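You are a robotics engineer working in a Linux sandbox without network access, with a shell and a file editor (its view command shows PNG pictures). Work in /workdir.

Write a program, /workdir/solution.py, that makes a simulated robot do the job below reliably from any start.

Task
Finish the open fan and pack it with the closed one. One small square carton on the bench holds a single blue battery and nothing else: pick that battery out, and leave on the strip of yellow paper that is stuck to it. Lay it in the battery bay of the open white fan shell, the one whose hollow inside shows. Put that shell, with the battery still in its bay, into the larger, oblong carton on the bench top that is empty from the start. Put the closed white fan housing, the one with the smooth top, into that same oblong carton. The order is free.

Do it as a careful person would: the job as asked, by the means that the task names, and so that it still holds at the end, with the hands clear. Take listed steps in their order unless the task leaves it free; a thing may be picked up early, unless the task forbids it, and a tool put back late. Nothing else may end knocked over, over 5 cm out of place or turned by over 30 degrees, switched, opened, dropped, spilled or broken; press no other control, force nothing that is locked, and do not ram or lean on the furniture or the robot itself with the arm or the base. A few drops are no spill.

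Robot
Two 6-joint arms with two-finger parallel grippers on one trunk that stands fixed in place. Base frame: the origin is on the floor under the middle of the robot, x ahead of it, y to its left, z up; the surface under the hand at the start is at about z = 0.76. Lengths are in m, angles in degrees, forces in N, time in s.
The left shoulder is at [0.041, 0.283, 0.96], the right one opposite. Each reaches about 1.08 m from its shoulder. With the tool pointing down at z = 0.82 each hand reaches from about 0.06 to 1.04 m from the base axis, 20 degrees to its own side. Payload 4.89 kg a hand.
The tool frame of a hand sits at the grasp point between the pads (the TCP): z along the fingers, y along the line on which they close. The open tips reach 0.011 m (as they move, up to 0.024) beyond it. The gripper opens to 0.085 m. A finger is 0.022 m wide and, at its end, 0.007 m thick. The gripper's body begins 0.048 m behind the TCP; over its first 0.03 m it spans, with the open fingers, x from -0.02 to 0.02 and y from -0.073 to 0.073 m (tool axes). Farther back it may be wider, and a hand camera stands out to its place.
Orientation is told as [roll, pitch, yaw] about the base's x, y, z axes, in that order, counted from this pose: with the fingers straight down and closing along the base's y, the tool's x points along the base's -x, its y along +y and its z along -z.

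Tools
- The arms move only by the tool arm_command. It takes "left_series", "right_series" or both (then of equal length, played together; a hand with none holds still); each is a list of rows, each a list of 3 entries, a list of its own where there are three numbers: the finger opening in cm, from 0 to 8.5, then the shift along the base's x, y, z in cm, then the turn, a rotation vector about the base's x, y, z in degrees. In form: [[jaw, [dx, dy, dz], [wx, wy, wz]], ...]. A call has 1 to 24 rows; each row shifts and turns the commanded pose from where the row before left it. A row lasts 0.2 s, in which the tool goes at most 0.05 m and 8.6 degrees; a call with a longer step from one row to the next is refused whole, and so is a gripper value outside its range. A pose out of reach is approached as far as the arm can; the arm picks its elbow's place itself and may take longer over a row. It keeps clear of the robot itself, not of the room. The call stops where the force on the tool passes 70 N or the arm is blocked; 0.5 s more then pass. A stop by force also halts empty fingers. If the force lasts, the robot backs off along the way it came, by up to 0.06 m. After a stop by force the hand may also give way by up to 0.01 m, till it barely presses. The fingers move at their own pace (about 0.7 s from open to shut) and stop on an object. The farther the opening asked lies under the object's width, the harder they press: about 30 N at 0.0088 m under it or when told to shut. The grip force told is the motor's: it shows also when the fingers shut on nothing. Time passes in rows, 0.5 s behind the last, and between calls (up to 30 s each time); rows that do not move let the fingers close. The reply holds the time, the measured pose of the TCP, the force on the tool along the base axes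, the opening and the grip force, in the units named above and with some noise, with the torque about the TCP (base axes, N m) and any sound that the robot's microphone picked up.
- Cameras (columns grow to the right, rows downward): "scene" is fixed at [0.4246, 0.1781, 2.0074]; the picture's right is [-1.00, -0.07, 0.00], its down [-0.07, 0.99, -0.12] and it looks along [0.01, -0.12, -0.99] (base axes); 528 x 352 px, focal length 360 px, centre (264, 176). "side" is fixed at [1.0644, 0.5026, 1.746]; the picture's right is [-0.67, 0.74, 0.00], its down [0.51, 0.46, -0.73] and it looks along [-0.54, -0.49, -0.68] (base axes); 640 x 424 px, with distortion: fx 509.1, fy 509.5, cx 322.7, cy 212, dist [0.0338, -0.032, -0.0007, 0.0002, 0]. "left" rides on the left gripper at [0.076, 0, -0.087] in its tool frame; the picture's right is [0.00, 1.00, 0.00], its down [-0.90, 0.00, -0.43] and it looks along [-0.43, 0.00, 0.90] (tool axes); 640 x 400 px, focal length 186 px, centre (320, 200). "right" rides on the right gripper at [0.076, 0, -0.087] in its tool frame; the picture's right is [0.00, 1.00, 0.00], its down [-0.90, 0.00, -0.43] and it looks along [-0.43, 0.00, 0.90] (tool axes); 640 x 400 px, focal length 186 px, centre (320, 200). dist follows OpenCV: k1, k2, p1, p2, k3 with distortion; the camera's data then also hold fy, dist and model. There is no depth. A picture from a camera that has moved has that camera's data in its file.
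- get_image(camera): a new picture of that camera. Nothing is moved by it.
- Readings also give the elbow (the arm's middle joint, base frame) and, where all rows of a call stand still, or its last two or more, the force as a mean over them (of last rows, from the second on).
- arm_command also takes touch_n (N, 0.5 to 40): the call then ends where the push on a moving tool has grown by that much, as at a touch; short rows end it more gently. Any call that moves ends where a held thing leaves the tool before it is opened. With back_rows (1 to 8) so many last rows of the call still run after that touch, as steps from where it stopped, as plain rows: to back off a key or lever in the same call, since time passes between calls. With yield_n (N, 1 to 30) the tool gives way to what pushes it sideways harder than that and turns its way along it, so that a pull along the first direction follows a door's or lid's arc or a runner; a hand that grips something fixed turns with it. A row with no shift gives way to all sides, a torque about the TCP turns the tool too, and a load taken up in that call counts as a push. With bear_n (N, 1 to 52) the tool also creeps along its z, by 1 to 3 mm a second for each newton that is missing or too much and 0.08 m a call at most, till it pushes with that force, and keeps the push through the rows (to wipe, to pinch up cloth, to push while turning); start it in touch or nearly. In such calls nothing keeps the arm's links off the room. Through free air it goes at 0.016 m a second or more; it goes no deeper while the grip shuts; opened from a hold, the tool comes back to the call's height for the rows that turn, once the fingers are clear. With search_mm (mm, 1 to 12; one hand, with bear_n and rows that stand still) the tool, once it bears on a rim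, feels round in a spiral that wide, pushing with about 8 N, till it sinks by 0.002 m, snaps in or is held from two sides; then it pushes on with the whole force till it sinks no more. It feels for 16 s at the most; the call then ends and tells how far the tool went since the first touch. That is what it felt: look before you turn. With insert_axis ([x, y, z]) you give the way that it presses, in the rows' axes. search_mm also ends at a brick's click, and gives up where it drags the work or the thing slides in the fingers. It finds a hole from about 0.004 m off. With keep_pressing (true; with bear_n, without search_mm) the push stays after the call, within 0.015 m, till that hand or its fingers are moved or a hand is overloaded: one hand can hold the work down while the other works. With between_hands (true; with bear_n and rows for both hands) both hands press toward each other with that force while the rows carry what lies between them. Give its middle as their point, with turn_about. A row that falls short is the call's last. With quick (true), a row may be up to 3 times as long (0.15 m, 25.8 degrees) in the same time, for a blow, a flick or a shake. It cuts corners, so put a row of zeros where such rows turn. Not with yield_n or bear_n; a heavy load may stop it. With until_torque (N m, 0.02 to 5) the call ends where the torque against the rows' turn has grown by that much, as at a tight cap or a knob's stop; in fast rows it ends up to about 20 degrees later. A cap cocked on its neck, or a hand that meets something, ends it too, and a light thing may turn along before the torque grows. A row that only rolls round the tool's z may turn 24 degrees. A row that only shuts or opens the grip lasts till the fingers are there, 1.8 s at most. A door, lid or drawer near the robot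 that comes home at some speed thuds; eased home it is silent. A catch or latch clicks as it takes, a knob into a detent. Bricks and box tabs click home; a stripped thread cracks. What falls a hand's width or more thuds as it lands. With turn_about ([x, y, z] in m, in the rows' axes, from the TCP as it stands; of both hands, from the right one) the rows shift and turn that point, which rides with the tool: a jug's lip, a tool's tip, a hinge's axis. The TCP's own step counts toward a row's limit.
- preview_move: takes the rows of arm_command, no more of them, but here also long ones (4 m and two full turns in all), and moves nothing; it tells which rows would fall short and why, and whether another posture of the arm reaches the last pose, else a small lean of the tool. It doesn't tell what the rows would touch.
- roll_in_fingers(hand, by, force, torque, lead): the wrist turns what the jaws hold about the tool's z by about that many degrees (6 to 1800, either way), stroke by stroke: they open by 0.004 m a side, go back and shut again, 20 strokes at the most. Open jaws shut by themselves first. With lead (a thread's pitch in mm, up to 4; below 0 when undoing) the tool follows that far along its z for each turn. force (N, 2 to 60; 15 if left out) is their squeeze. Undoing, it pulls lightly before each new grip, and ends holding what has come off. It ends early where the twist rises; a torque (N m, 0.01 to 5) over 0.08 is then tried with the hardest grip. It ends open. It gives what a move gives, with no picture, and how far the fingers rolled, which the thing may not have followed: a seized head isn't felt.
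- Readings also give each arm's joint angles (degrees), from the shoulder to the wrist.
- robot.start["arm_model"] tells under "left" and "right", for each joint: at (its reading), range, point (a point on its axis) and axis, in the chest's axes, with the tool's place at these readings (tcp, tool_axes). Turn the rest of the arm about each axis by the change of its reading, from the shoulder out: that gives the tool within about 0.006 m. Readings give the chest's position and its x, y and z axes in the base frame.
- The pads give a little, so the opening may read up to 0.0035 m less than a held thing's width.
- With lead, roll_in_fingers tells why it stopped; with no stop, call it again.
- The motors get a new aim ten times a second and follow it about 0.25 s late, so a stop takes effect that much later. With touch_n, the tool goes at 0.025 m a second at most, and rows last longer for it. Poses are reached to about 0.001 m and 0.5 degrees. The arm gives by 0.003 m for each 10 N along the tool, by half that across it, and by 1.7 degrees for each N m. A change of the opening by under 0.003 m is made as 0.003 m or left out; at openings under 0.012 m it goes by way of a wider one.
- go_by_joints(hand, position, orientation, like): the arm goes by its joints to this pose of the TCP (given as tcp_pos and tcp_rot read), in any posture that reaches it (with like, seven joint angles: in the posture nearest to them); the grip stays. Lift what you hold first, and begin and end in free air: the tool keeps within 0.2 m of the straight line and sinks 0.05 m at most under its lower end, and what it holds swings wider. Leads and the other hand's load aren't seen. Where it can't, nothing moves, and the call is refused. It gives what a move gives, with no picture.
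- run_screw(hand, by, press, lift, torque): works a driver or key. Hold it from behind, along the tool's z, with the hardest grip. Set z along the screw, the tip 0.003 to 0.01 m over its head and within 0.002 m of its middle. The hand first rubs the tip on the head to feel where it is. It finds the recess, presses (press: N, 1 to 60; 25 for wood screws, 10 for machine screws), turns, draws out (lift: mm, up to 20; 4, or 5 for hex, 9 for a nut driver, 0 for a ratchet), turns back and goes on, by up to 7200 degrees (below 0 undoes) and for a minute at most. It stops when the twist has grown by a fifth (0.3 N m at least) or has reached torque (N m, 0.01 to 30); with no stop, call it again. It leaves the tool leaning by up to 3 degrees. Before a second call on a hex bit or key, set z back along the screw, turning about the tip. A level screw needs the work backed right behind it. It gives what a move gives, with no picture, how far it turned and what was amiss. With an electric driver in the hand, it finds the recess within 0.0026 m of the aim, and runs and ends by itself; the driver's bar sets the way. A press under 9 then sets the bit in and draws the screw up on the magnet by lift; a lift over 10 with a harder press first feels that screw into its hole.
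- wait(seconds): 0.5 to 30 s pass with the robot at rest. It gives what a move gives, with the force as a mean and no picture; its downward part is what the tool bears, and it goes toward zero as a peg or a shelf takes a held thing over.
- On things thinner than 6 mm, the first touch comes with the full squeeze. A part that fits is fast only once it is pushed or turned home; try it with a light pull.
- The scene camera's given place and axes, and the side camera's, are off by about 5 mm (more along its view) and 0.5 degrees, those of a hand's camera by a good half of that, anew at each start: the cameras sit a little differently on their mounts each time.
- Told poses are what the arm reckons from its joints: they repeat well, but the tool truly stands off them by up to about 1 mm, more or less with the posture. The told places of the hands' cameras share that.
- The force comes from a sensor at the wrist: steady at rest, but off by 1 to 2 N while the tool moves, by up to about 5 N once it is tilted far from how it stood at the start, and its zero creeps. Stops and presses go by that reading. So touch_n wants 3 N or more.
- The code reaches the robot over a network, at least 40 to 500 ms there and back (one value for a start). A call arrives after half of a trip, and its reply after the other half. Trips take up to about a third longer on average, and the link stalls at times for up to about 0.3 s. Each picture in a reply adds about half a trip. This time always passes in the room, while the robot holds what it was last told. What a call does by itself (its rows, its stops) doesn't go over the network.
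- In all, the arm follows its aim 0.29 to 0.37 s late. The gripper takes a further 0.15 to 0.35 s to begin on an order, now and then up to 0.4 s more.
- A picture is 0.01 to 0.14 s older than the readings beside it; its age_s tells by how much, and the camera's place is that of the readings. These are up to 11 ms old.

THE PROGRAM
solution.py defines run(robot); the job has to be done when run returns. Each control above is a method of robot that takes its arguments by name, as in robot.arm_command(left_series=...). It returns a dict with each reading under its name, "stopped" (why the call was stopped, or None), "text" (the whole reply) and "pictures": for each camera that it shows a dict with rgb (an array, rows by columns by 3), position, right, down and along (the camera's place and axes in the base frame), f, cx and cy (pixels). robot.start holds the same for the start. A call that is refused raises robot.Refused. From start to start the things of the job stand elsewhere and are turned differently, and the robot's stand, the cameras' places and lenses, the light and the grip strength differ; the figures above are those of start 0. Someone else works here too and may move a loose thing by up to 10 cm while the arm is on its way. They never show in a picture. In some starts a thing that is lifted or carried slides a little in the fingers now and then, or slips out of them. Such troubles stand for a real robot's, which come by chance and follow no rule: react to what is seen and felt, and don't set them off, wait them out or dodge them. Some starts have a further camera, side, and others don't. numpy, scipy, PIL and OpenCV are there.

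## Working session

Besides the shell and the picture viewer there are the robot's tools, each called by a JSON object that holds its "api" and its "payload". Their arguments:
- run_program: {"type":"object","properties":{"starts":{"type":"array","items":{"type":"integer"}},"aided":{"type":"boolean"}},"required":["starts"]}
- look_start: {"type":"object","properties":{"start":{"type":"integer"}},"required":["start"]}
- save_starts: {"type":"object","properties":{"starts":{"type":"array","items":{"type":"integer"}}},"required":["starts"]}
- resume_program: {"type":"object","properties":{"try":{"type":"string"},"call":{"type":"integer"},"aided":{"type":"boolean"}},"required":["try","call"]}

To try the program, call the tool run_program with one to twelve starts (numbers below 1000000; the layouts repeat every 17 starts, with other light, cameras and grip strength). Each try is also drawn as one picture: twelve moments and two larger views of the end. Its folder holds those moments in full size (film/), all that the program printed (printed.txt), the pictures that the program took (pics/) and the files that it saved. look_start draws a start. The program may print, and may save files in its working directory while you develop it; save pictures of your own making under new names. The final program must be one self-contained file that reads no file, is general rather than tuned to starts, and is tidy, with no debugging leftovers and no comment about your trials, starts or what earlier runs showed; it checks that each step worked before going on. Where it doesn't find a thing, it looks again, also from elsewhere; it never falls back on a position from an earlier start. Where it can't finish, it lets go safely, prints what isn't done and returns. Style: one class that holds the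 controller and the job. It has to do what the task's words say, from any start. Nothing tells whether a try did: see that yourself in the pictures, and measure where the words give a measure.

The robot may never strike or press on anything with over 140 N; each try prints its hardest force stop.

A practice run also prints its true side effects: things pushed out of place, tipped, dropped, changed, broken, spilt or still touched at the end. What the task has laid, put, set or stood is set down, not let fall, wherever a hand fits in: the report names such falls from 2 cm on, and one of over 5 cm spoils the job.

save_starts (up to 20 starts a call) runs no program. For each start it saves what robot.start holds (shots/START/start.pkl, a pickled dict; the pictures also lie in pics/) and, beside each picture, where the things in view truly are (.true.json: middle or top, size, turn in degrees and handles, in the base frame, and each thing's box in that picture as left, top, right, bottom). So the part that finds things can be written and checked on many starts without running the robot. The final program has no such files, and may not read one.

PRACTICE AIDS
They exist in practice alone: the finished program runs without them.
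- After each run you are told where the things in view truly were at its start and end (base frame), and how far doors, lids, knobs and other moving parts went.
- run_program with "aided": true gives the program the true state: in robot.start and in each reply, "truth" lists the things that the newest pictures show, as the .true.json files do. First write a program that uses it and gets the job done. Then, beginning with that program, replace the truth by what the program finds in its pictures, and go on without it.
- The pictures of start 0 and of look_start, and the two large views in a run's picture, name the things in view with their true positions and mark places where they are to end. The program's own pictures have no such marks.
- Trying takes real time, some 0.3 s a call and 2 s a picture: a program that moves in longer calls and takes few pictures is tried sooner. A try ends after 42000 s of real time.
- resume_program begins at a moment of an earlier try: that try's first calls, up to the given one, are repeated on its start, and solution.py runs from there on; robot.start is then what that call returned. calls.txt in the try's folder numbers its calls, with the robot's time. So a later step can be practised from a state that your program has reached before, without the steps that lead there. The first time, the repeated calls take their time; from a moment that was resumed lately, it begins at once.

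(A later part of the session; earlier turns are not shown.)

{"api": "run_program", "payload": {"starts": [206,207,208,209,210,211,212,213,214,215,216]}}

```text
start 206: the program ran to its end; ended at 162 s after 82 calls; force stops 0; side effects: none; picture: runs/027_start206/film.png
truly, at the start (base frame, m): taped coiled-lead battery middle [0.401, -0.24, 0.774], turned 0.0 degrees; battery bay top [0.42, -0.01, 0.762], turned 0.0 degrees; fan shell middle [0.427, -0.016, 0.773], turned 0.0 degrees; torn carton middle [0.425, 0.295, 0.797], turned 142.0 degrees; closed fan housing middle [0.695, -0.522, 0.772], turned -116.0 degrees; battery lead middle [0.589, -0.269, 0.763]; fan wheel middle [0.497, -0.01, 0.772], turned to 0.0 degrees (shut 0.0, open 360.0); battery lead middle [0.584, -0.537, 0.762]; battery middle [0.491, -0.543, 0.769], turned -5.0 degrees; release sheet middle [0.44, -0.503, 0.76], its own corners [[0.392, -0.4, 0.76], [0.351, -0.575, 0.761], [0.488, -0.606, 0.762], [0.528, -0.431, 0.76]], 100% lying open; fan wheel middle [0.67, -0.587, 0.771], turned to 0.0 degrees (shut 0.0, open 360.0); battery middle [0.585, -0.12, 0.769], turned -96.0 degrees; battery middle [0.494, -0.572, 0.769], turned 6.0 degrees; small carton middle [0.385, -0.205, 0.798], turned -88.0 degrees
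truly, at the end (base frame, m): taped coiled-lead battery middle [0.439, 0.334, 0.776], turned -10.0 degrees; battery bay top [0.442, 0.332, 0.766], turned -8.0 degrees; fan shell middle [0.448, 0.325, 0.777], turned -8.0 degrees; torn carton middle [0.425, 0.295, 0.797], turned 142.0 degrees; closed fan housing middle [0.403, 0.264, 0.777], turned 172.0 degrees
truly, parts that move: fan wheel turns from 0 (shut) to 360 (open) degrees: 0 at the start, 0 to 0 on the way, 0 at the end; fan wheel turns from 0 (shut) to 360 (open) degrees: 0 at the start, 0 to 0 on the way, 0 at the end; fan wheel turns from 0 (shut) to 360 (open) degrees: 0 at the start, 0 to 0.9 on the way, 0.9 at the end; fan wheel turns from 0 (shut) to 360 (open) degrees: 1.7 at the start, 1.7 to 1.7 on the way, 1.7 at the end; fan wheel turns from 0 (shut) to 360 (open) degrees: 0.2 at the start, 0.2 to 0.2 on the way, 0.2 at the end; fan wheel turns from 0 (shut) to 360 (open) degrees: 1.7 at the start, 1.7 to 1.7 on the way, 1.7 at the end; fan wheel turns from 0 (shut) to 360 (open) degrees: 1.7 at the start, 1.7 to 1.7 on the way, 1.7 at the end; fan wheel turns from 0 (shut) to 360 (open) degrees: 1.7 at the start, 1.7 to 1.7 on the way, 1.7 at the end
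Done: the fan is finished and packed.

start 207: the program ran to its end; ended at 267 s after 123 calls; force stops 0; side effects: none; picture: runs/027_start207/film.png
truly, at the start (base frame, m): taped coiled-lead battery middle [0.401, -0.24, 0.774], turned 0.0 degrees; battery bay top [0.42, -0.01, 0.762], turned 0.0 degrees; fan shell middle [0.427, -0.016, 0.773], turned 0.0 degrees; torn carton middle [0.451, 0.159, 0.797], turned -97.0 degrees; closed fan housing middle [0.684, -0.137, 0.772], turned -133.0 degrees; fan wheel middle [0.497, -0.01, 0.772], turned to 0.0 degrees (shut 0.0, open 360.0); battery lead middle [0.589, -0.269, 0.763]; fan wheel middle [0.641, -0.192, 0.772], turned to -0.0 degrees (shut 0.0, open 360.0); battery middle [0.585, -0.12, 0.769], turned -96.0 degrees; small carton middle [0.385, -0.205, 0.798], turned -88.0 degrees
truly, at the end (base frame, m): taped coiled-lead battery middle [0.489, 0.164, 0.776], turned -67.0 degrees; battery bay top [0.491, 0.165, 0.766], turned -67.0 degrees; fan shell middle [0.489, 0.156, 0.777], turned -67.0 degrees; torn carton middle [0.451, 0.159, 0.797], turned -97.0 degrees; closed fan housing middle [0.413, 0.162, 0.777], turned 113.0 degrees
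truly, parts that move: fan wheel turns from 0 (shut) to 360 (open) degrees: 0 at the start, -0.1 to 0 on the way, -0.1 at the end; fan wheel turns from 0 (shut) to 360 (open) degrees: -0 at the start, -0.1 to -0 on the way, -0.1 at the end; fan wheel turns from 0 (shut) to 360 (open) degrees: -0 at the start, -29.9 to 26.1 on the way, 26.1 at the end; fan wheel turns from 0 (shut) to 360 (open) degrees: -29.9 at the start, -30 to -29.9 on the way, -30 at the end; fan wheel turns from 0 (shut) to 360 (open) degrees: -30 at the start, -30 to -30 on the way, -30 at the end; fan wheel turns from 0 (shut) to 360 (open) degrees: 25.3 at the start, 25.3 to 25.3 on the way, 25.3 at the end; fan wheel turns from 0 (shut) to 360 (open) degrees: 25.5 at the start, 25.5 to 25.5 on the way, 25.5 at the end; fan wheel turns from 0 (shut) to 360 (open) degrees: 25.4 at the start, 25.4 to 25.4 on the way, 25.4 at the end
Setback: the shell slipped out of the fingers.
Setback: the shell slipped out of the fingers.
Done: the fan is finished and packed.

start 208: the program ran to its end; ended at 198 s after 82 calls; force stops 0; side effects: none; picture: runs/027_start208/film.png
truly, at the start (base frame, m): taped coiled-lead battery middle [0.401, -0.24, 0.774], turned 0.0 degrees; battery bay top [0.42, -0.01, 0.762], turned 0.0 degrees; fan shell middle [0.427, -0.016, 0.773], turned 0.0 degrees; torn carton middle [0.37, 0.349, 0.797], turned 72.0 degrees; closed fan housing middle [0.805, -0.166, 0.772], turned -3.0 degrees; small carton middle [0.385, -0.205, 0.798], turned -88.0 degrees; battery lead middle [0.589, -0.269, 0.763]; battery middle [0.585, -0.12, 0.769], turned -96.0 degrees; fan wheel middle [0.497, -0.01, 0.772], turned to 0.0 degrees (shut 0.0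, open 360.0); release sheet middle [0.44, -0.503, 0.76], its own corners [[0.392, -0.4, 0.76], [0.351, -0.575, 0.761], [0.488, -0.606, 0.762], [0.528, -0.431, 0.76]], 100% lying open; battery middle [0.491, -0.543, 0.769], turned -5.0 degrees; battery lead middle [0.584, -0.537, 0.762]
truly, at the end (base frame, m): taped coiled-lead battery middle [0.409, 0.349, 0.776], turned -78.0 degrees; battery bay top [0.411, 0.348, 0.766], turned -78.0 degrees; fan shell middle [0.407, 0.34, 0.777], turned -78.0 degrees; torn carton middle [0.37, 0.349, 0.797], turned 72.0 degrees; closed fan housing middle [0.333, 0.363, 0.777], turned 102.0 degrees
truly, parts that move: fan wheel turns from 0 (shut) to 360 (open) degrees: 0 at the start, -0.3 to 0.7 on the way, -0.3 at the end; fan wheel turns from 0 (shut) to 360 (open) degrees: 0 at the start, 0 to 0 on the way, 0 at the end; fan wheel turns from 0 (shut) to 360 (open) degrees: -0 at the start, -0 to -0 on the way, -0 at the end; fan wheel turns from 0 (shut) to 360 (open) degrees: -0.4 at the start, -0.4 to -0.4 on the way, -0.4 at the end; fan wheel turns from 0 (shut) to 360 (open) degrees: 0.7 at the start, 0.7 to 0.7 on the way, 0.7 at the end; fan wheel turns from 0 (shut) to 360 (open) degrees: -0.5 at the start, -0.5 to -0.5 on the way, -0.5 at the end; fan wheel turns from 0 (shut) to 360 (open) degrees: -0.5 at the start, -0.5 to -0.5 on the way, -0.5 at the end; fan wheel turns from 0 (shut) to 360 (open) degrees: -0.5 at the start, -0.5 to -0.5 on the way, -0.5 at the end
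Done: the fan is finished and packed.

start 209: the program ran to its end; ended at 234 s after 106 calls; force stops 0; side effects: none; picture: runs/027_start209/film.png
truly, at the start (base frame, m): taped coiled-lead battery middle [0.452, -0.29, 0.774], turned 0.0 degrees; battery bay top [0.471, -0.06, 0.762], turned 0.0 degrees; fan shell middle [0.478, -0.066, 0.773], turned 0.0 degrees; torn carton middle [0.423, 0.126, 0.797], turned -108.0 degrees; closed fan housing middle [0.855, -0.553, 0.772], turned -4.0 degrees; battery middle [0.541, -0.593, 0.769], turned -5.0 degrees; release sheet middle [0.49, -0.553, 0.76], its own corners [[0.442, -0.45, 0.76], [0.402, -0.625, 0.761], [0.538, -0.656, 0.762], [0.578, -0.481, 0.76]], 100% lying open; battery middle [0.544, -0.622, 0.769], turned 6.0 degrees; battery lead middle [0.634, -0.587, 0.762]; fan wheel middle [0.547, -0.06, 0.772], turned to 0.0 degrees (shut 0.0, open 360.0); battery lead middle [0.639, -0.319, 0.763]; battery lead middle [0.596, -0.683, 0.762]; small carton middle [0.435, -0.255, 0.798], turned -88.0 degrees
truly, at the end (base frame, m): taped coiled-lead battery middle [0.465, 0.12, 0.776], turned -77.0 degrees; battery bay top [0.464, 0.122, 0.766], turned -79.0 degrees; fan shell middle [0.46, 0.114, 0.777], turned -79.0 degrees; torn carton middle [0.423, 0.126, 0.797], turned -108.0 degrees; closed fan housing middle [0.387, 0.135, 0.777], turned 101.0 degrees
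truly, parts that move: fan wheel turns from 0 (shut) to 360 (open) degrees: 0 at the start, -56.6 to 0.1 on the way, 0.1 at the end; fan wheel turns from 0 (shut) to 360 (open) degrees: 0 at the start, 0 to 0 on the way, 0 at the end; fan wheel turns from 0 (shut) to 360 (open) degrees: -55.9 at the start, -55.9 to -55.9 on the way, -55.9 at the end; fan wheel turns from 0 (shut) to 360 (open) degrees: 0 at the start, 0 to 0 on the way, 0 at the end; fan wheel turns from 0 (shut) to 360 (open) degrees: 0 at the start, 0 to 0 on the way, 0 at the end; fan wheel turns from 0 (shut) to 360 (open) degrees: 0 at the start, 0 to 0 on the way, 0 at the end; fan wheel turns from 0 (shut) to 360 (open) degrees: 0 at the start, 0 to 0 on the way, 0 at the end
Setback: the shell slipped out of the fingers.
Done: the fan is finished and packed.

start 210: the program ran to its end; ended at 207 s after 91 calls; force stops 0; side effects: none; picture: runs/027_start210/film.png
truly, at the start (base frame, m): taped coiled-lead battery middle [0.401, -0.24, 0.774], turned 0.0 degrees; battery bay top [0.42, -0.01, 0.762], turned 0.0 degrees; fan shell middle [0.427, -0.016, 0.773], turned 0.0 degrees; torn carton middle [0.523, 0.377, 0.797], turned 86.0 degrees; closed fan housing middle [0.772, -0.137, 0.771], turned 92.0 degrees; battery lead middle [0.589, -0.269, 0.763]; battery middle [0.585, -0.12, 0.769], turned -96.0 degrees; fan wheel middle [0.764, -0.068, 0.77], turned to 0.1 degrees (shut 0.0, open 360.0); small carton middle [0.385, -0.205, 0.798], turned -88.0 degrees; parts bin middle [0.539, 0.58, 0.793], turned -90.0 degrees; fan wheel middle [0.497, -0.01, 0.772], turned to 0.0 degrees (shut 0.0, open 360.0)
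truly, at the end (base frame, m): taped coiled-lead battery middle [0.561, 0.384, 0.776], turned -65.0 degrees; battery bay top [0.562, 0.385, 0.766], turned -65.0 degrees; fan shell middle [0.56, 0.376, 0.777], turned -65.0 degrees; torn carton middle [0.523, 0.377, 0.797], turned 86.0 degrees; closed fan housing middle [0.485, 0.378, 0.777], turned 116.0 degrees
truly, parts that move: fan wheel turns from 0 (shut) to 360 (open) degrees: 0.1 at the start, 0.1 to 0.1 on the way, 0.1 at the end; fan wheel turns from 0 (shut) to 360 (open) degrees: 0 at the start, 0 to 0 on the way, -0 at the end; fan wheel turns from 0 (shut) to 360 (open) degrees: 0 at the start, 0 to 0.7 on the way, 0.1 at the end; fan wheel turns from 0 (shut) to 360 (open) degrees: -0.1 at the start, -0.1 to -0.1 on the way, -0.1 at the end; fan wheel turns from 0 (shut) to 360 (open) degrees: -0.1 at the start, -0.1 to -0.1 on the way, -0.1 at the end; fan wheel turns from 0 (shut) to 360 (open) degrees: 0.7 at the start, 0.7 to 0.7 on the way, 0.7 at the end; fan wheel turns from 0 (shut) to 360 (open) degrees: 0.1 at the start, 0.1 to 0.1 on the way, 0.1 at the end; fan wheel turns from 0 (shut) to 360 (open) degrees: 0.1 at the start, 0.1 to 0.1 on the way, 0.1 at the end
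Done: the fan is finished and packed.

start 211: the program ran to its end; ended at 219 s after 83 calls; force stops 0; side effects: none; picture: runs/027_start211/film.png
truly, at the start (base frame, m): taped coiled-lead battery middle [0.401, -0.29, 0.774], turned 0.0 degrees; battery bay top [0.42, -0.06, 0.762], turned 0.0 degrees; fan shell middle [0.427, -0.066, 0.773], turned 0.0 degrees; torn carton middle [0.346, 0.169, 0.797], turned -17.0 degrees; closed fan housing middle [0.804, -0.647, 0.772], turned -44.0 degrees; fan wheel middle [0.497, -0.06, 0.772], turned to 0.0 degrees (shut 0.0, open 360.0); battery middle [0.491, -0.593, 0.769], turned -5.0 degrees; release sheet middle [0.44, -0.553, 0.76], its own corners [[0.392, -0.45, 0.76], [0.351, -0.625, 0.761], [0.488, -0.656, 0.762], [0.528, -0.481, 0.76]], 100% lying open; battery middle [0.494, -0.622, 0.769], turned 6.0 degrees; battery lead middle [0.584, -0.587, 0.762]; battery middle [0.585, -0.17, 0.769], turned -96.0 degrees; battery lead middle [0.545, -0.683, 0.762]; release sheet middle [0.393, -0.712, 0.76], its own corners [[0.358, -0.597, 0.76], [0.299, -0.788, 0.76], [0.428, -0.827, 0.76], [0.487, -0.636, 0.76]], 100% lying open; battery lead middle [0.589, -0.319, 0.763]; small carton middle [0.385, -0.255, 0.798], turned -88.0 degrees
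truly, at the end (base frame, m): taped coiled-lead battery middle [0.348, 0.209, 0.776], turned 12.0 degrees; battery bay top [0.347, 0.209, 0.766], turned 13.0 degrees; fan shell middle [0.355, 0.205, 0.777], turned 13.0 degrees; torn carton middle [0.346, 0.169, 0.797], turned -17.0 degrees; closed fan housing middle [0.337, 0.132, 0.777], turned -167.0 degrees
truly, parts that move: fan wheel turns from 0 (shut) to 360 (open) degrees: 0 at the start, -0.7 to 0.3 on the way, -0.7 at the end; fan wheel turns from 0 (shut) to 360 (open) degrees: -1.5 at the start, -1.5 to -1.5 on the way, -1.5 at the end; fan wheel turns from 0 (shut) to 360 (open) degrees: -0.3 at the start, -0.3 to -0.3 on the way, -0.3 at the end; fan wheel turns from 0 (shut) to 360 (open) degrees: -1.5 at the start, -1.5 to -1.5 on the way, -1.5 at the end; fan wheel turns from 0 (shut) to 360 (open) degrees: -1.5 at the start, -1.5 to -1.5 on the way, -1.5 at the end; fan wheel turns from 0 (shut) to 360 (open) degrees: -1.5 at the start, -1.5 to -1.5 on the way, -1.5 at the end; fan wheel turns from 0 (shut) to 360 (open) degrees: -1.5 at the start, -1.5 to -1.5 on the way, -1.5 at the end
Done: the fan is finished and packed.

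start 212: the program ran to its end; ended at 210 s after 86 calls; force stops 0; side effects: none; picture: runs/027_start212/film.png
truly, at the start (base frame, m): taped coiled-lead battery middle [0.401, -0.24, 0.774], turned 0.0 degrees; battery bay top [0.42, -0.01, 0.762], turned 0.0 degrees; fan shell middle [0.427, -0.016, 0.773], turned 0.0 degrees; torn carton middle [0.398, 0.179, 0.797], turned 178.0 degrees; closed fan housing middle [0.814, -0.51, 0.772], turned 29.0 degrees; battery lead middle [0.584, -0.537, 0.762]; fan wheel middle [0.497, -0.01, 0.772], turned to 0.0 degrees (shut 0.0, open 360.0); battery middle [0.491, -0.543, 0.769], turned -5.0 degrees; battery middle [0.494, -0.572, 0.769], turned 6.0 degrees; battery lead middle [0.589, -0.269, 0.763]; battery lead middle [0.545, -0.633, 0.762]; release sheet middle [0.44, -0.503, 0.76], its own corners [[0.392, -0.4, 0.76], [0.351, -0.575, 0.761], [0.488, -0.606, 0.762], [0.528, -0.431, 0.76]], 100% lying open; battery middle [0.585, -0.12, 0.769], turned -96.0 degrees; fan wheel middle [0.872, -0.472, 0.77], turned to 0.0 degrees (shut 0.0, open 360.0)
truly, at the end (base frame, m): taped coiled-lead battery middle [0.322, 0.181, 0.776], turned 28.0 degrees; battery bay top [0.323, 0.18, 0.766], turned 27.0 degrees; fan shell middle [0.332, 0.178, 0.777], turned 27.0 degrees; torn carton middle [0.337, 0.149, 0.797], turned 178.0 degrees; closed fan housing middle [0.339, 0.109, 0.777], turned -153.0 degrees
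truly, parts that move: fan wheel turns from 0 (shut) to 360 (open) degrees: 0 at the start, 0 to 0 on the way, 0 at the end; fan wheel turns from 0 (shut) to 360 (open) degrees: 0 at the start, 0 to 0 on the way, 0 at the end; fan wheel turns from 0 (shut) to 360 (open) degrees: 0 at the start, -1 to 0.3 on the way, -1 at the end; fan wheel turns from 0 (shut) to 360 (open) degrees: 0.3 at the start, 0.3 to 0.3 on the way, 0.3 at the end; fan wheel turns from 0 (shut) to 360 (open) degrees: -1.5 at the start, -1.5 to -1.5 on the way, -1.5 at the end; fan wheel turns from 0 (shut) to 360 (open) degrees: -1.5 at the start, -1.5 to -1.5 on the way, -1.5 at the end; fan wheel turns from 0 (shut) to 360 (open) degrees: -1.5 at the start, -1.5 to -1.5 on the way, -1.5 at the end; fan wheel turns from 0 (shut) to 360 (open) degrees: -1.5 at the start, -1.5 to -1.5 on the way, -1.5 at the end
Done: the fan is finished and packed.

start 213: the program ran to its end; ended at 243 s after 97 calls; force stops 0; side effects: none; picture: runs/027_start213/film.png
truly, at the start (base frame, m): taped coiled-lead battery middle [0.352, -0.24, 0.774], turned 0.0 degrees; battery bay top [0.371, -0.01, 0.762], turned 0.0 degrees; fan shell middle [0.378, -0.016, 0.773], turned 0.0 degrees; torn carton middle [0.349, 0.335, 0.797], turned 69.0 degrees; closed fan housing middle [0.756, -0.514, 0.772], turned -155.0 degrees; battery lead middle [0.539, -0.269, 0.763]; battery middle [0.535, -0.12, 0.769], turned -96.0 degrees; small carton middle [0.335, -0.205, 0.798], turned -88.0 degrees; fan wheel middle [0.447, -0.01, 0.772], turned to 0.0 degrees (shut 0.0, open 360.0); battery lead middle [0.534, -0.537, 0.762]; release sheet middle [0.39, -0.503, 0.76], its own corners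 [[0.342, -0.4, 0.76], [0.302, -0.575, 0.761], [0.438, -0.606, 0.762], [0.478, -0.431, 0.76]], 100% lying open; battery middle [0.441, -0.543, 0.769], turned -5.0 degrees; battery middle [0.444, -0.572, 0.769], turned 6.0 degrees; fan wheel middle [0.695, -0.548, 0.771], turned to 0.0 degrees (shut 0.0, open 360.0); battery lead middle [0.496, -0.633, 0.762]
truly, at the end (base frame, m): taped coiled-lead battery middle [0.388, 0.331, 0.776], turned -81.0 degrees; battery bay top [0.389, 0.332, 0.766], turned -81.0 degrees; fan shell middle [0.385, 0.325, 0.777], turned -81.0 degrees; torn carton middle [0.349, 0.335, 0.797], turned 69.0 degrees; closed fan housing middle [0.314, 0.345, 0.777], turned 100.0 degrees
truly, parts that move: fan wheel turns from 0 (shut) to 360 (open) degrees: 0 at the start, 0 to 0 on the way, 0 at the end; fan wheel turns from 0 (shut) to 360 (open) degrees: 0 at the start, 0 to 0 on the way, 0 at the end; fan wheel turns from 0 (shut) to 360 (open) degrees: 0 at the start, -0.2 to 0.7 on the way, -0.2 at the end; fan wheel turns from 0 (shut) to 360 (open) degrees: -1.2 at the start, -1.2 to -1.2 on the way, -1.2 at the end; fan wheel turns from 0 (shut) to 360 (open) degrees: 0.7 at the start, 0.7 to 0.7 on the way, 0.7 at the end; fan wheel turns from 0 (shut) to 360 (open) degrees: -2.2 at the start, -2.2 to -2.2 on the way, -2.2 at the end; fan wheel turns from 0 (shut) to 360 (open) degrees: -2.2 at the start, -2.2 to -2.2 on the way, -2.2 at the end; fan wheel turns from 0 (shut) to 360 (open) degrees: -2.2 at the start, -2.2 to -2.2 on the way, -2.2 at the end
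Done: the fan is finished and packed.

start 214: the program ran to its end; ended at 181 s after 80 calls; force stops 0; side effects: none; picture: runs/027_start214/film.png
truly, at the start (base frame, m): taped coiled-lead battery middle [0.401, -0.29, 0.774], turned 0.0 degrees; battery bay top [0.42, -0.06, 0.762], turned 0.0 degrees; fan shell middle [0.427, -0.066, 0.773], turned 0.0 degrees; torn carton middle [0.437, 0.132, 0.797], turned 123.0 degrees; closed fan housing middle [0.8, -0.261, 0.772], turned -46.0 degrees; small carton middle [0.385, -0.255, 0.798], turned -88.0 degrees; battery lead middle [0.589, -0.319, 0.763]; battery middle [0.585, -0.17, 0.769], turned -96.0 degrees; fan wheel middle [0.497, -0.06, 0.772], turned to 0.0 degrees (shut 0.0, open 360.0); release sheet middle [0.44, -0.553, 0.76], its own corners [[0.392, -0.45, 0.76], [0.351, -0.625, 0.761], [0.488, -0.656, 0.762], [0.528, -0.481, 0.76]], 100% lying open
truly, at the end (base frame, m): taped coiled-lead battery middle [0.403, 0.141, 0.776], turned -26.0 degrees; battery bay top [0.405, 0.143, 0.766], turned -26.0 degrees; fan shell middle [0.409, 0.135, 0.777], turned -26.0 degrees; torn carton middle [0.381, 0.112, 0.797], turned 124.0 degrees; closed fan housing middle [0.352, 0.089, 0.777], turned 154.0 degrees
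truly, parts that move: fan wheel turns from 0 (shut) to 360 (open) degrees: 0 at the start, 0 to 0.6 on the way, 0.2 at the end; fan wheel turns from 0 (shut) to 360 (open) degrees: 0 at the start, 0 to 0 on the way, 0 at the end; fan wheel turns from 0 (shut) to 360 (open) degrees: -0 at the start, -0 to -0 on the way, -0 at the end; fan wheel turns from 0 (shut) to 360 (open) degrees: -0.7 at the start, -0.7 to -0.7 on the way, -0.7 at the end; fan wheel turns from 0 (shut) to 360 (open) degrees: 0.6 at the start, 0.6 to 0.6 on the way, 0.6 at the end; fan wheel turns from 0 (shut) to 360 (open) degrees: -1.5 at the start, -1.5 to -1.5 on the way, -1.5 at the end; fan wheel turns from 0 (shut) to 360 (open) degrees: -1.5 at the start, -1.5 to -1.5 on the way, -1.5 at the end; fan wheel turns from 0 (shut) to 360 (open) degrees: -1.5 at the start, -1.5 to -1.5 on the way, -1.5 at the end
Done: the fan is finished and packed.

start 215: the program ran to its end; ended at 165 s after 84 calls; force stops 0; side effects: none; picture: runs/027_start215/film.png
truly, at the start (base frame, m): taped coiled-lead battery middle [0.401, -0.29, 0.774], turned 0.0 degrees; battery bay top [0.42, -0.06, 0.762], turned 0.0 degrees; fan shell middle [0.427, -0.066, 0.773], turned 0.0 degrees; torn carton middle [0.355, 0.202, 0.797], turned 44.0 degrees; closed fan housing middle [0.806, -0.461, 0.771], turned 110.0 degrees; fan wheel middle [0.497, -0.06, 0.772], turned to 0.0 degrees (shut 0.0, open 360.0); battery lead middle [0.589, -0.319, 0.763]; small carton middle [0.385, -0.255, 0.798], turned -88.0 degrees; battery middle [0.585, -0.17, 0.769], turned -96.0 degrees; release sheet middle [0.44, -0.553, 0.76], its own corners [[0.392, -0.45, 0.76], [0.351, -0.625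, 0.761], [0.488, -0.656, 0.762], [0.528, -0.481, 0.76]], 100% lying open; battery middle [0.491, -0.593, 0.769], turned -5.0 degrees; battery lead middle [0.584, -0.587, 0.762]; fan wheel middle [0.777, -0.397, 0.77], turned to -0.0 degrees (shut 0.0, open 360.0); battery middle [0.494, -0.622, 0.769], turned 6.0 degrees
truly, at the end (base frame, m): taped coiled-lead battery middle [0.318, 0.221, 0.776], turned 75.0 degrees; battery bay top [0.321, 0.221, 0.766], turned 74.0 degrees; fan shell middle [0.328, 0.226, 0.777], turned 74.0 degrees; torn carton middle [0.355, 0.202, 0.797], turned 44.0 degrees; closed fan housing middle [0.383, 0.174, 0.777], turned -107.0 degrees
truly, parts that move: fan wheel turns from 0 (shut) to 360 (open) degrees: 0 at the start, 0 to 0 on the way, 0 at the end; fan wheel turns from 0 (shut) to 360 (open) degrees: -0 at the start, -0 to -0 on the way, -0 at the end; fan wheel turns from 0 (shut) to 360 (open) degrees: -0 at the start, -0.5 to 0.1 on the way, -0.5 at the end; fan wheel turns from 0 (shut) to 360 (open) degrees: -0.8 at the start, -0.8 to -0.8 on the way, -0.8 at the end; fan wheel turns from 0 (shut) to 360 (open) degrees: -0.4 at the start, -0.4 to -0.4 on the way, -0.4 at the end; fan wheel turns from 0 (shut) to 360 (open) degrees: -0.8 at the start, -0.8 to -0.8 on the way, -0.8 at the end; fan wheel turns from 0 (shut) to 360 (open) degrees: -0.8 at the start, -0.8 to -0.8 on the way, -0.8 at the end; fan wheel turns from 0 (shut) to 360 (open) degrees: -0.8 at the start, -0.8 to -0.8 on the way, -0.8 at the end
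Done: the fan is finished and packed.

start 216: the program ran to its end; ended at 162 s after 80 calls; force stops 0; side effects: none; picture: runs/027_start216/film.png
truly, at the start (base frame, m): taped coiled-lead battery middle [0.401, -0.29, 0.774], turned 0.0 degrees; battery bay top [0.42, -0.06, 0.762], turned 0.0 degrees; fan shell middle [0.427, -0.066, 0.773], turned 0.0 degrees; torn carton middle [0.426, 0.231, 0.797], turned -107.0 degrees; closed fan housing middle [0.806, -0.359, 0.772], turned 8.0 degrees; battery lead middle [0.589, -0.319, 0.763]; fan wheel middle [0.497, -0.06, 0.772], turned to 0.0 degrees (shut 0.0, open 360.0); battery middle [0.585, -0.17, 0.769], turned -96.0 degrees; small carton middle [0.385, -0.255, 0.798], turned -88.0 degrees
truly, at the end (base frame, m): taped coiled-lead battery middle [0.465, 0.231, 0.776], turned -77.0 degrees; battery bay top [0.466, 0.232, 0.766], turned -77.0 degrees; fan shell middle [0.462, 0.224, 0.777], turned -77.0 degrees; torn carton middle [0.426, 0.231, 0.797], turned -107.0 degrees; closed fan housing middle [0.389, 0.24, 0.777], turned 102.0 degrees
truly, parts that move: fan wheel turns from 0 (shut) to 360 (open) degrees: 0 at the start, 0 to 0.6 on the way, 0 at the end; fan wheel turns from 0 (shut) to 360 (open) degrees: 0 at the start, 0 to 0 on the way, 0 at the end; fan wheel turns from 0 (shut) to 360 (open) degrees: 0 at the start, 0 to 0 on the way, 0 at the end; fan wheel turns from 0 (shut) to 360 (open) degrees: 0 at the start, 0 to 0 on the way, 0 at the end; fan wheel turns from 0 (shut) to 360 (open) degrees: 0.6 at the start, 0.6 to 0.6 on the way, 0.6 at the end; fan wheel turns from 0 (shut) to 360 (open) degrees: 0 at the start, 0 to 0 on the way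, 0 at the end; fan wheel turns from 0 (shut) to 360 (open) degrees: 0 at the start, 0 to 0 on the way, 0 at the end; fan wheel turns from 0 (shut) to 360 (open) degrees: 0 at the start, 0 to 0 on the way, 0 at the end
Done: the fan is finished and packed.
```

```bash
cd /workdir; cmp solution.py dev/solution_v026.py && cmp solution.py runs/027_start216/solution.py && echo same; ls runs/027_start207/pics | grep png | tr '\n' ' '; ls runs/027_start214/film; cat runs/027_start214/pics/000_right.json | head -30
```

```text
same
000_left.png 000_right.png 000_scene.png 000_side.png 004_right.png 007_right.png 009_right.png 012_right.png 014_right.png 017_right.png 019_right.png 021_right.png 031_right.png 035_right.png 043_right.png 045_right.png 049_right.png 056_right.png 058_right.png 061_right.png 072_right.png 076_right.png 084_right.png 086_right.png 089_right.png 099_right.png 101_right.png 106_right.png 112_right.png 122_right.png 124_right.png 126_right.png 130_right.png 136_right.png 146_right.png 148_right.png 151_right.png 00_0s.png
01_15s.png
02_33s.png
03_45s.png
04_57s.png
05_69s.png
06_89s.png
07_104s.png
08_120s.png
09_135s.png
10_167s.png
11_181s.png
{"position": [0.3759, -0.3324, 1.22], "right": [-0.0021, 1.0, -0.0001], "down": [0.9023, 0.0019, 0.4311], "along": [0.4311, 0.0009, -0.9023], "f": 186.5, "cx": 320.0, "cy": 200.0, "age_s": 0.039}
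```

View /workdir/runs/027_start207/film.png

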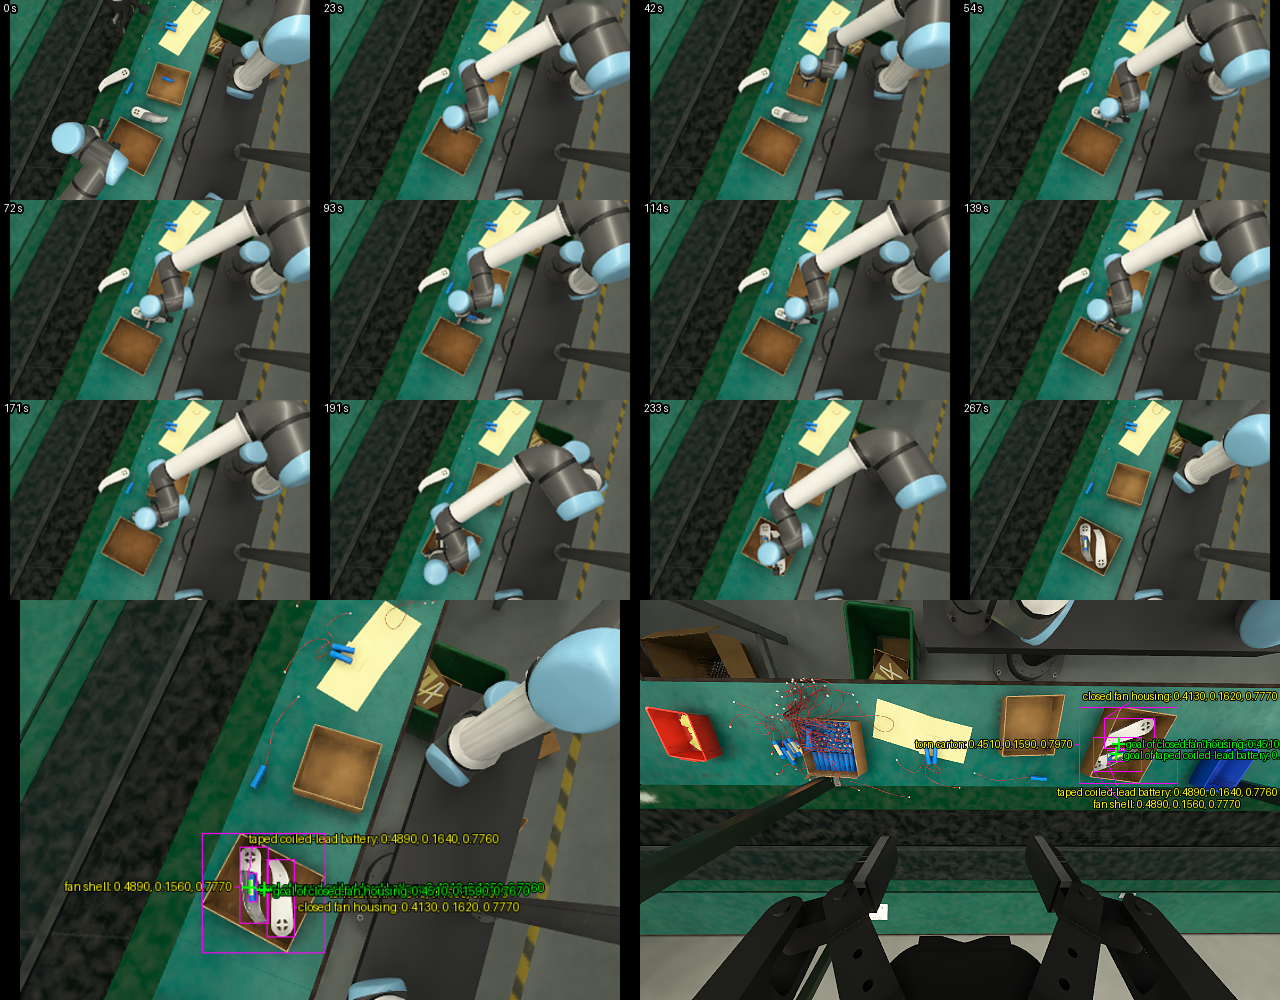

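View /workdir/runs/027_start209/film.png

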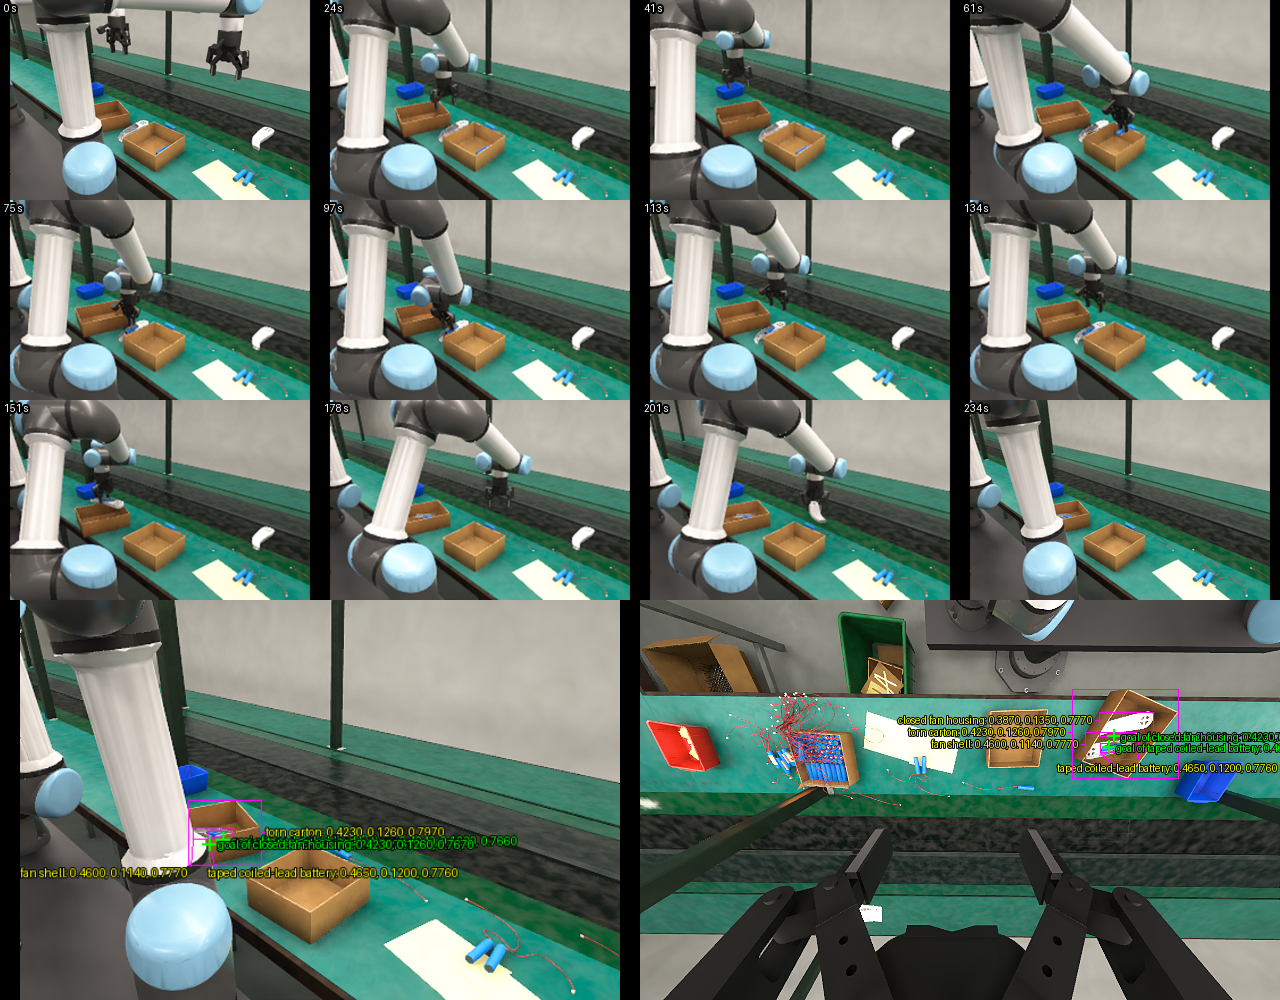

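View /workdir/runs/027_start214/film.png

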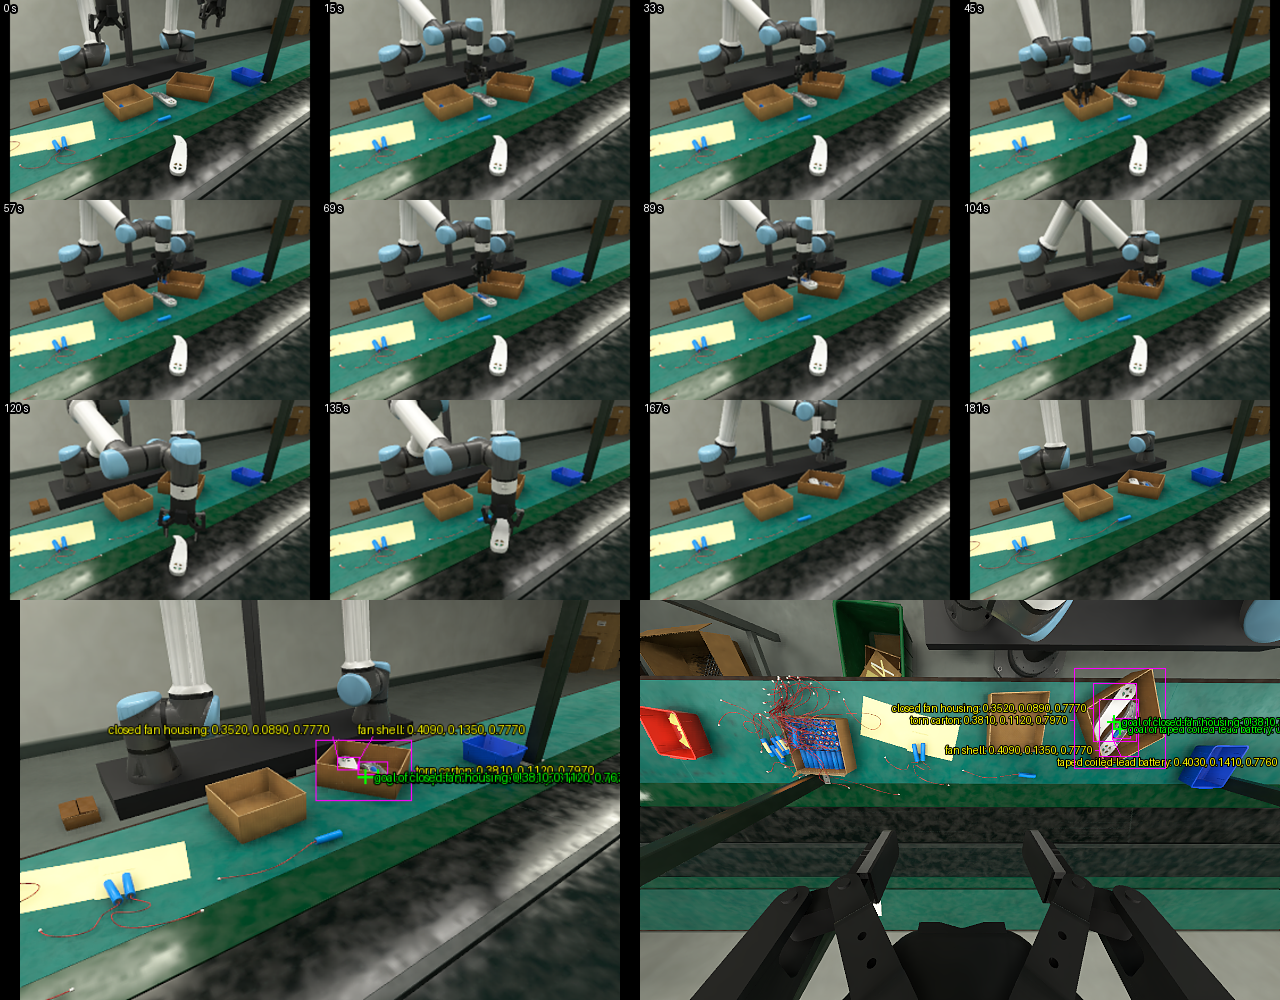

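```bash
cd /workdir; python3 - <<'E'
import cv2,glob,numpy as np
tiles=[]
for r in sorted(glob.glob('runs/02[67]_start*')):
    ps=sorted(p for p in glob.glob(r+'/pics/*.png') if not p.split('/')[-1].startswith('000'))
    im=cv2.imread(ps[-2])[20:300,200:440]
    im=cv2.resize(im,(260,303),interpolation=cv2.INTER_CUBIC)
    cv2.putText(im,r[-3:],(4,18),0,0.6,(0,255,255),2); tiles.append(im)
while len(tiles)%6: tiles.append(tiles[0]*0)
cv2.imwrite('dev/final_closeups.png',np.vstack([np.hstack(tiles[i:i+6]) for i in range(0,len(tiles),6)]))
E
grep -n -i "debug\|trial\|start [0-9]\|todo\|pickle\|open(" solution.py; grep -n "print(" solution.py
```

```text
614:                print(f"Setback: {setback}.")
619:            print(f"Setback while withdrawing: {setback}.")
623:        print(f"Not done: {'; '.join(missing)}." if missing else "Done: the fan is finished and packed.")
```

View /workdir/dev/final_closeups.png

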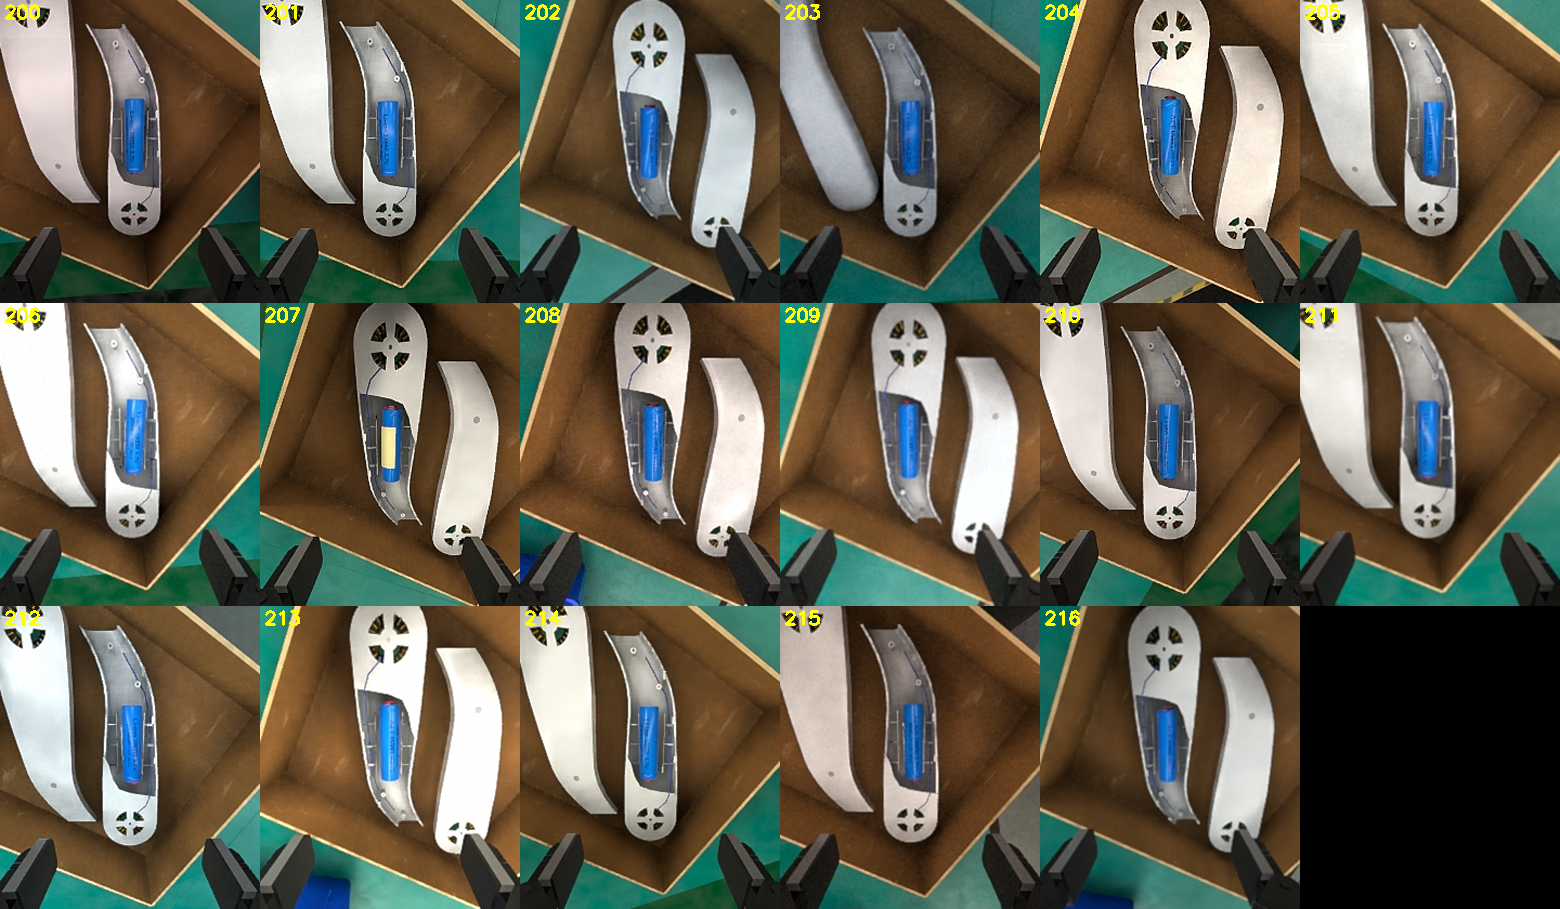

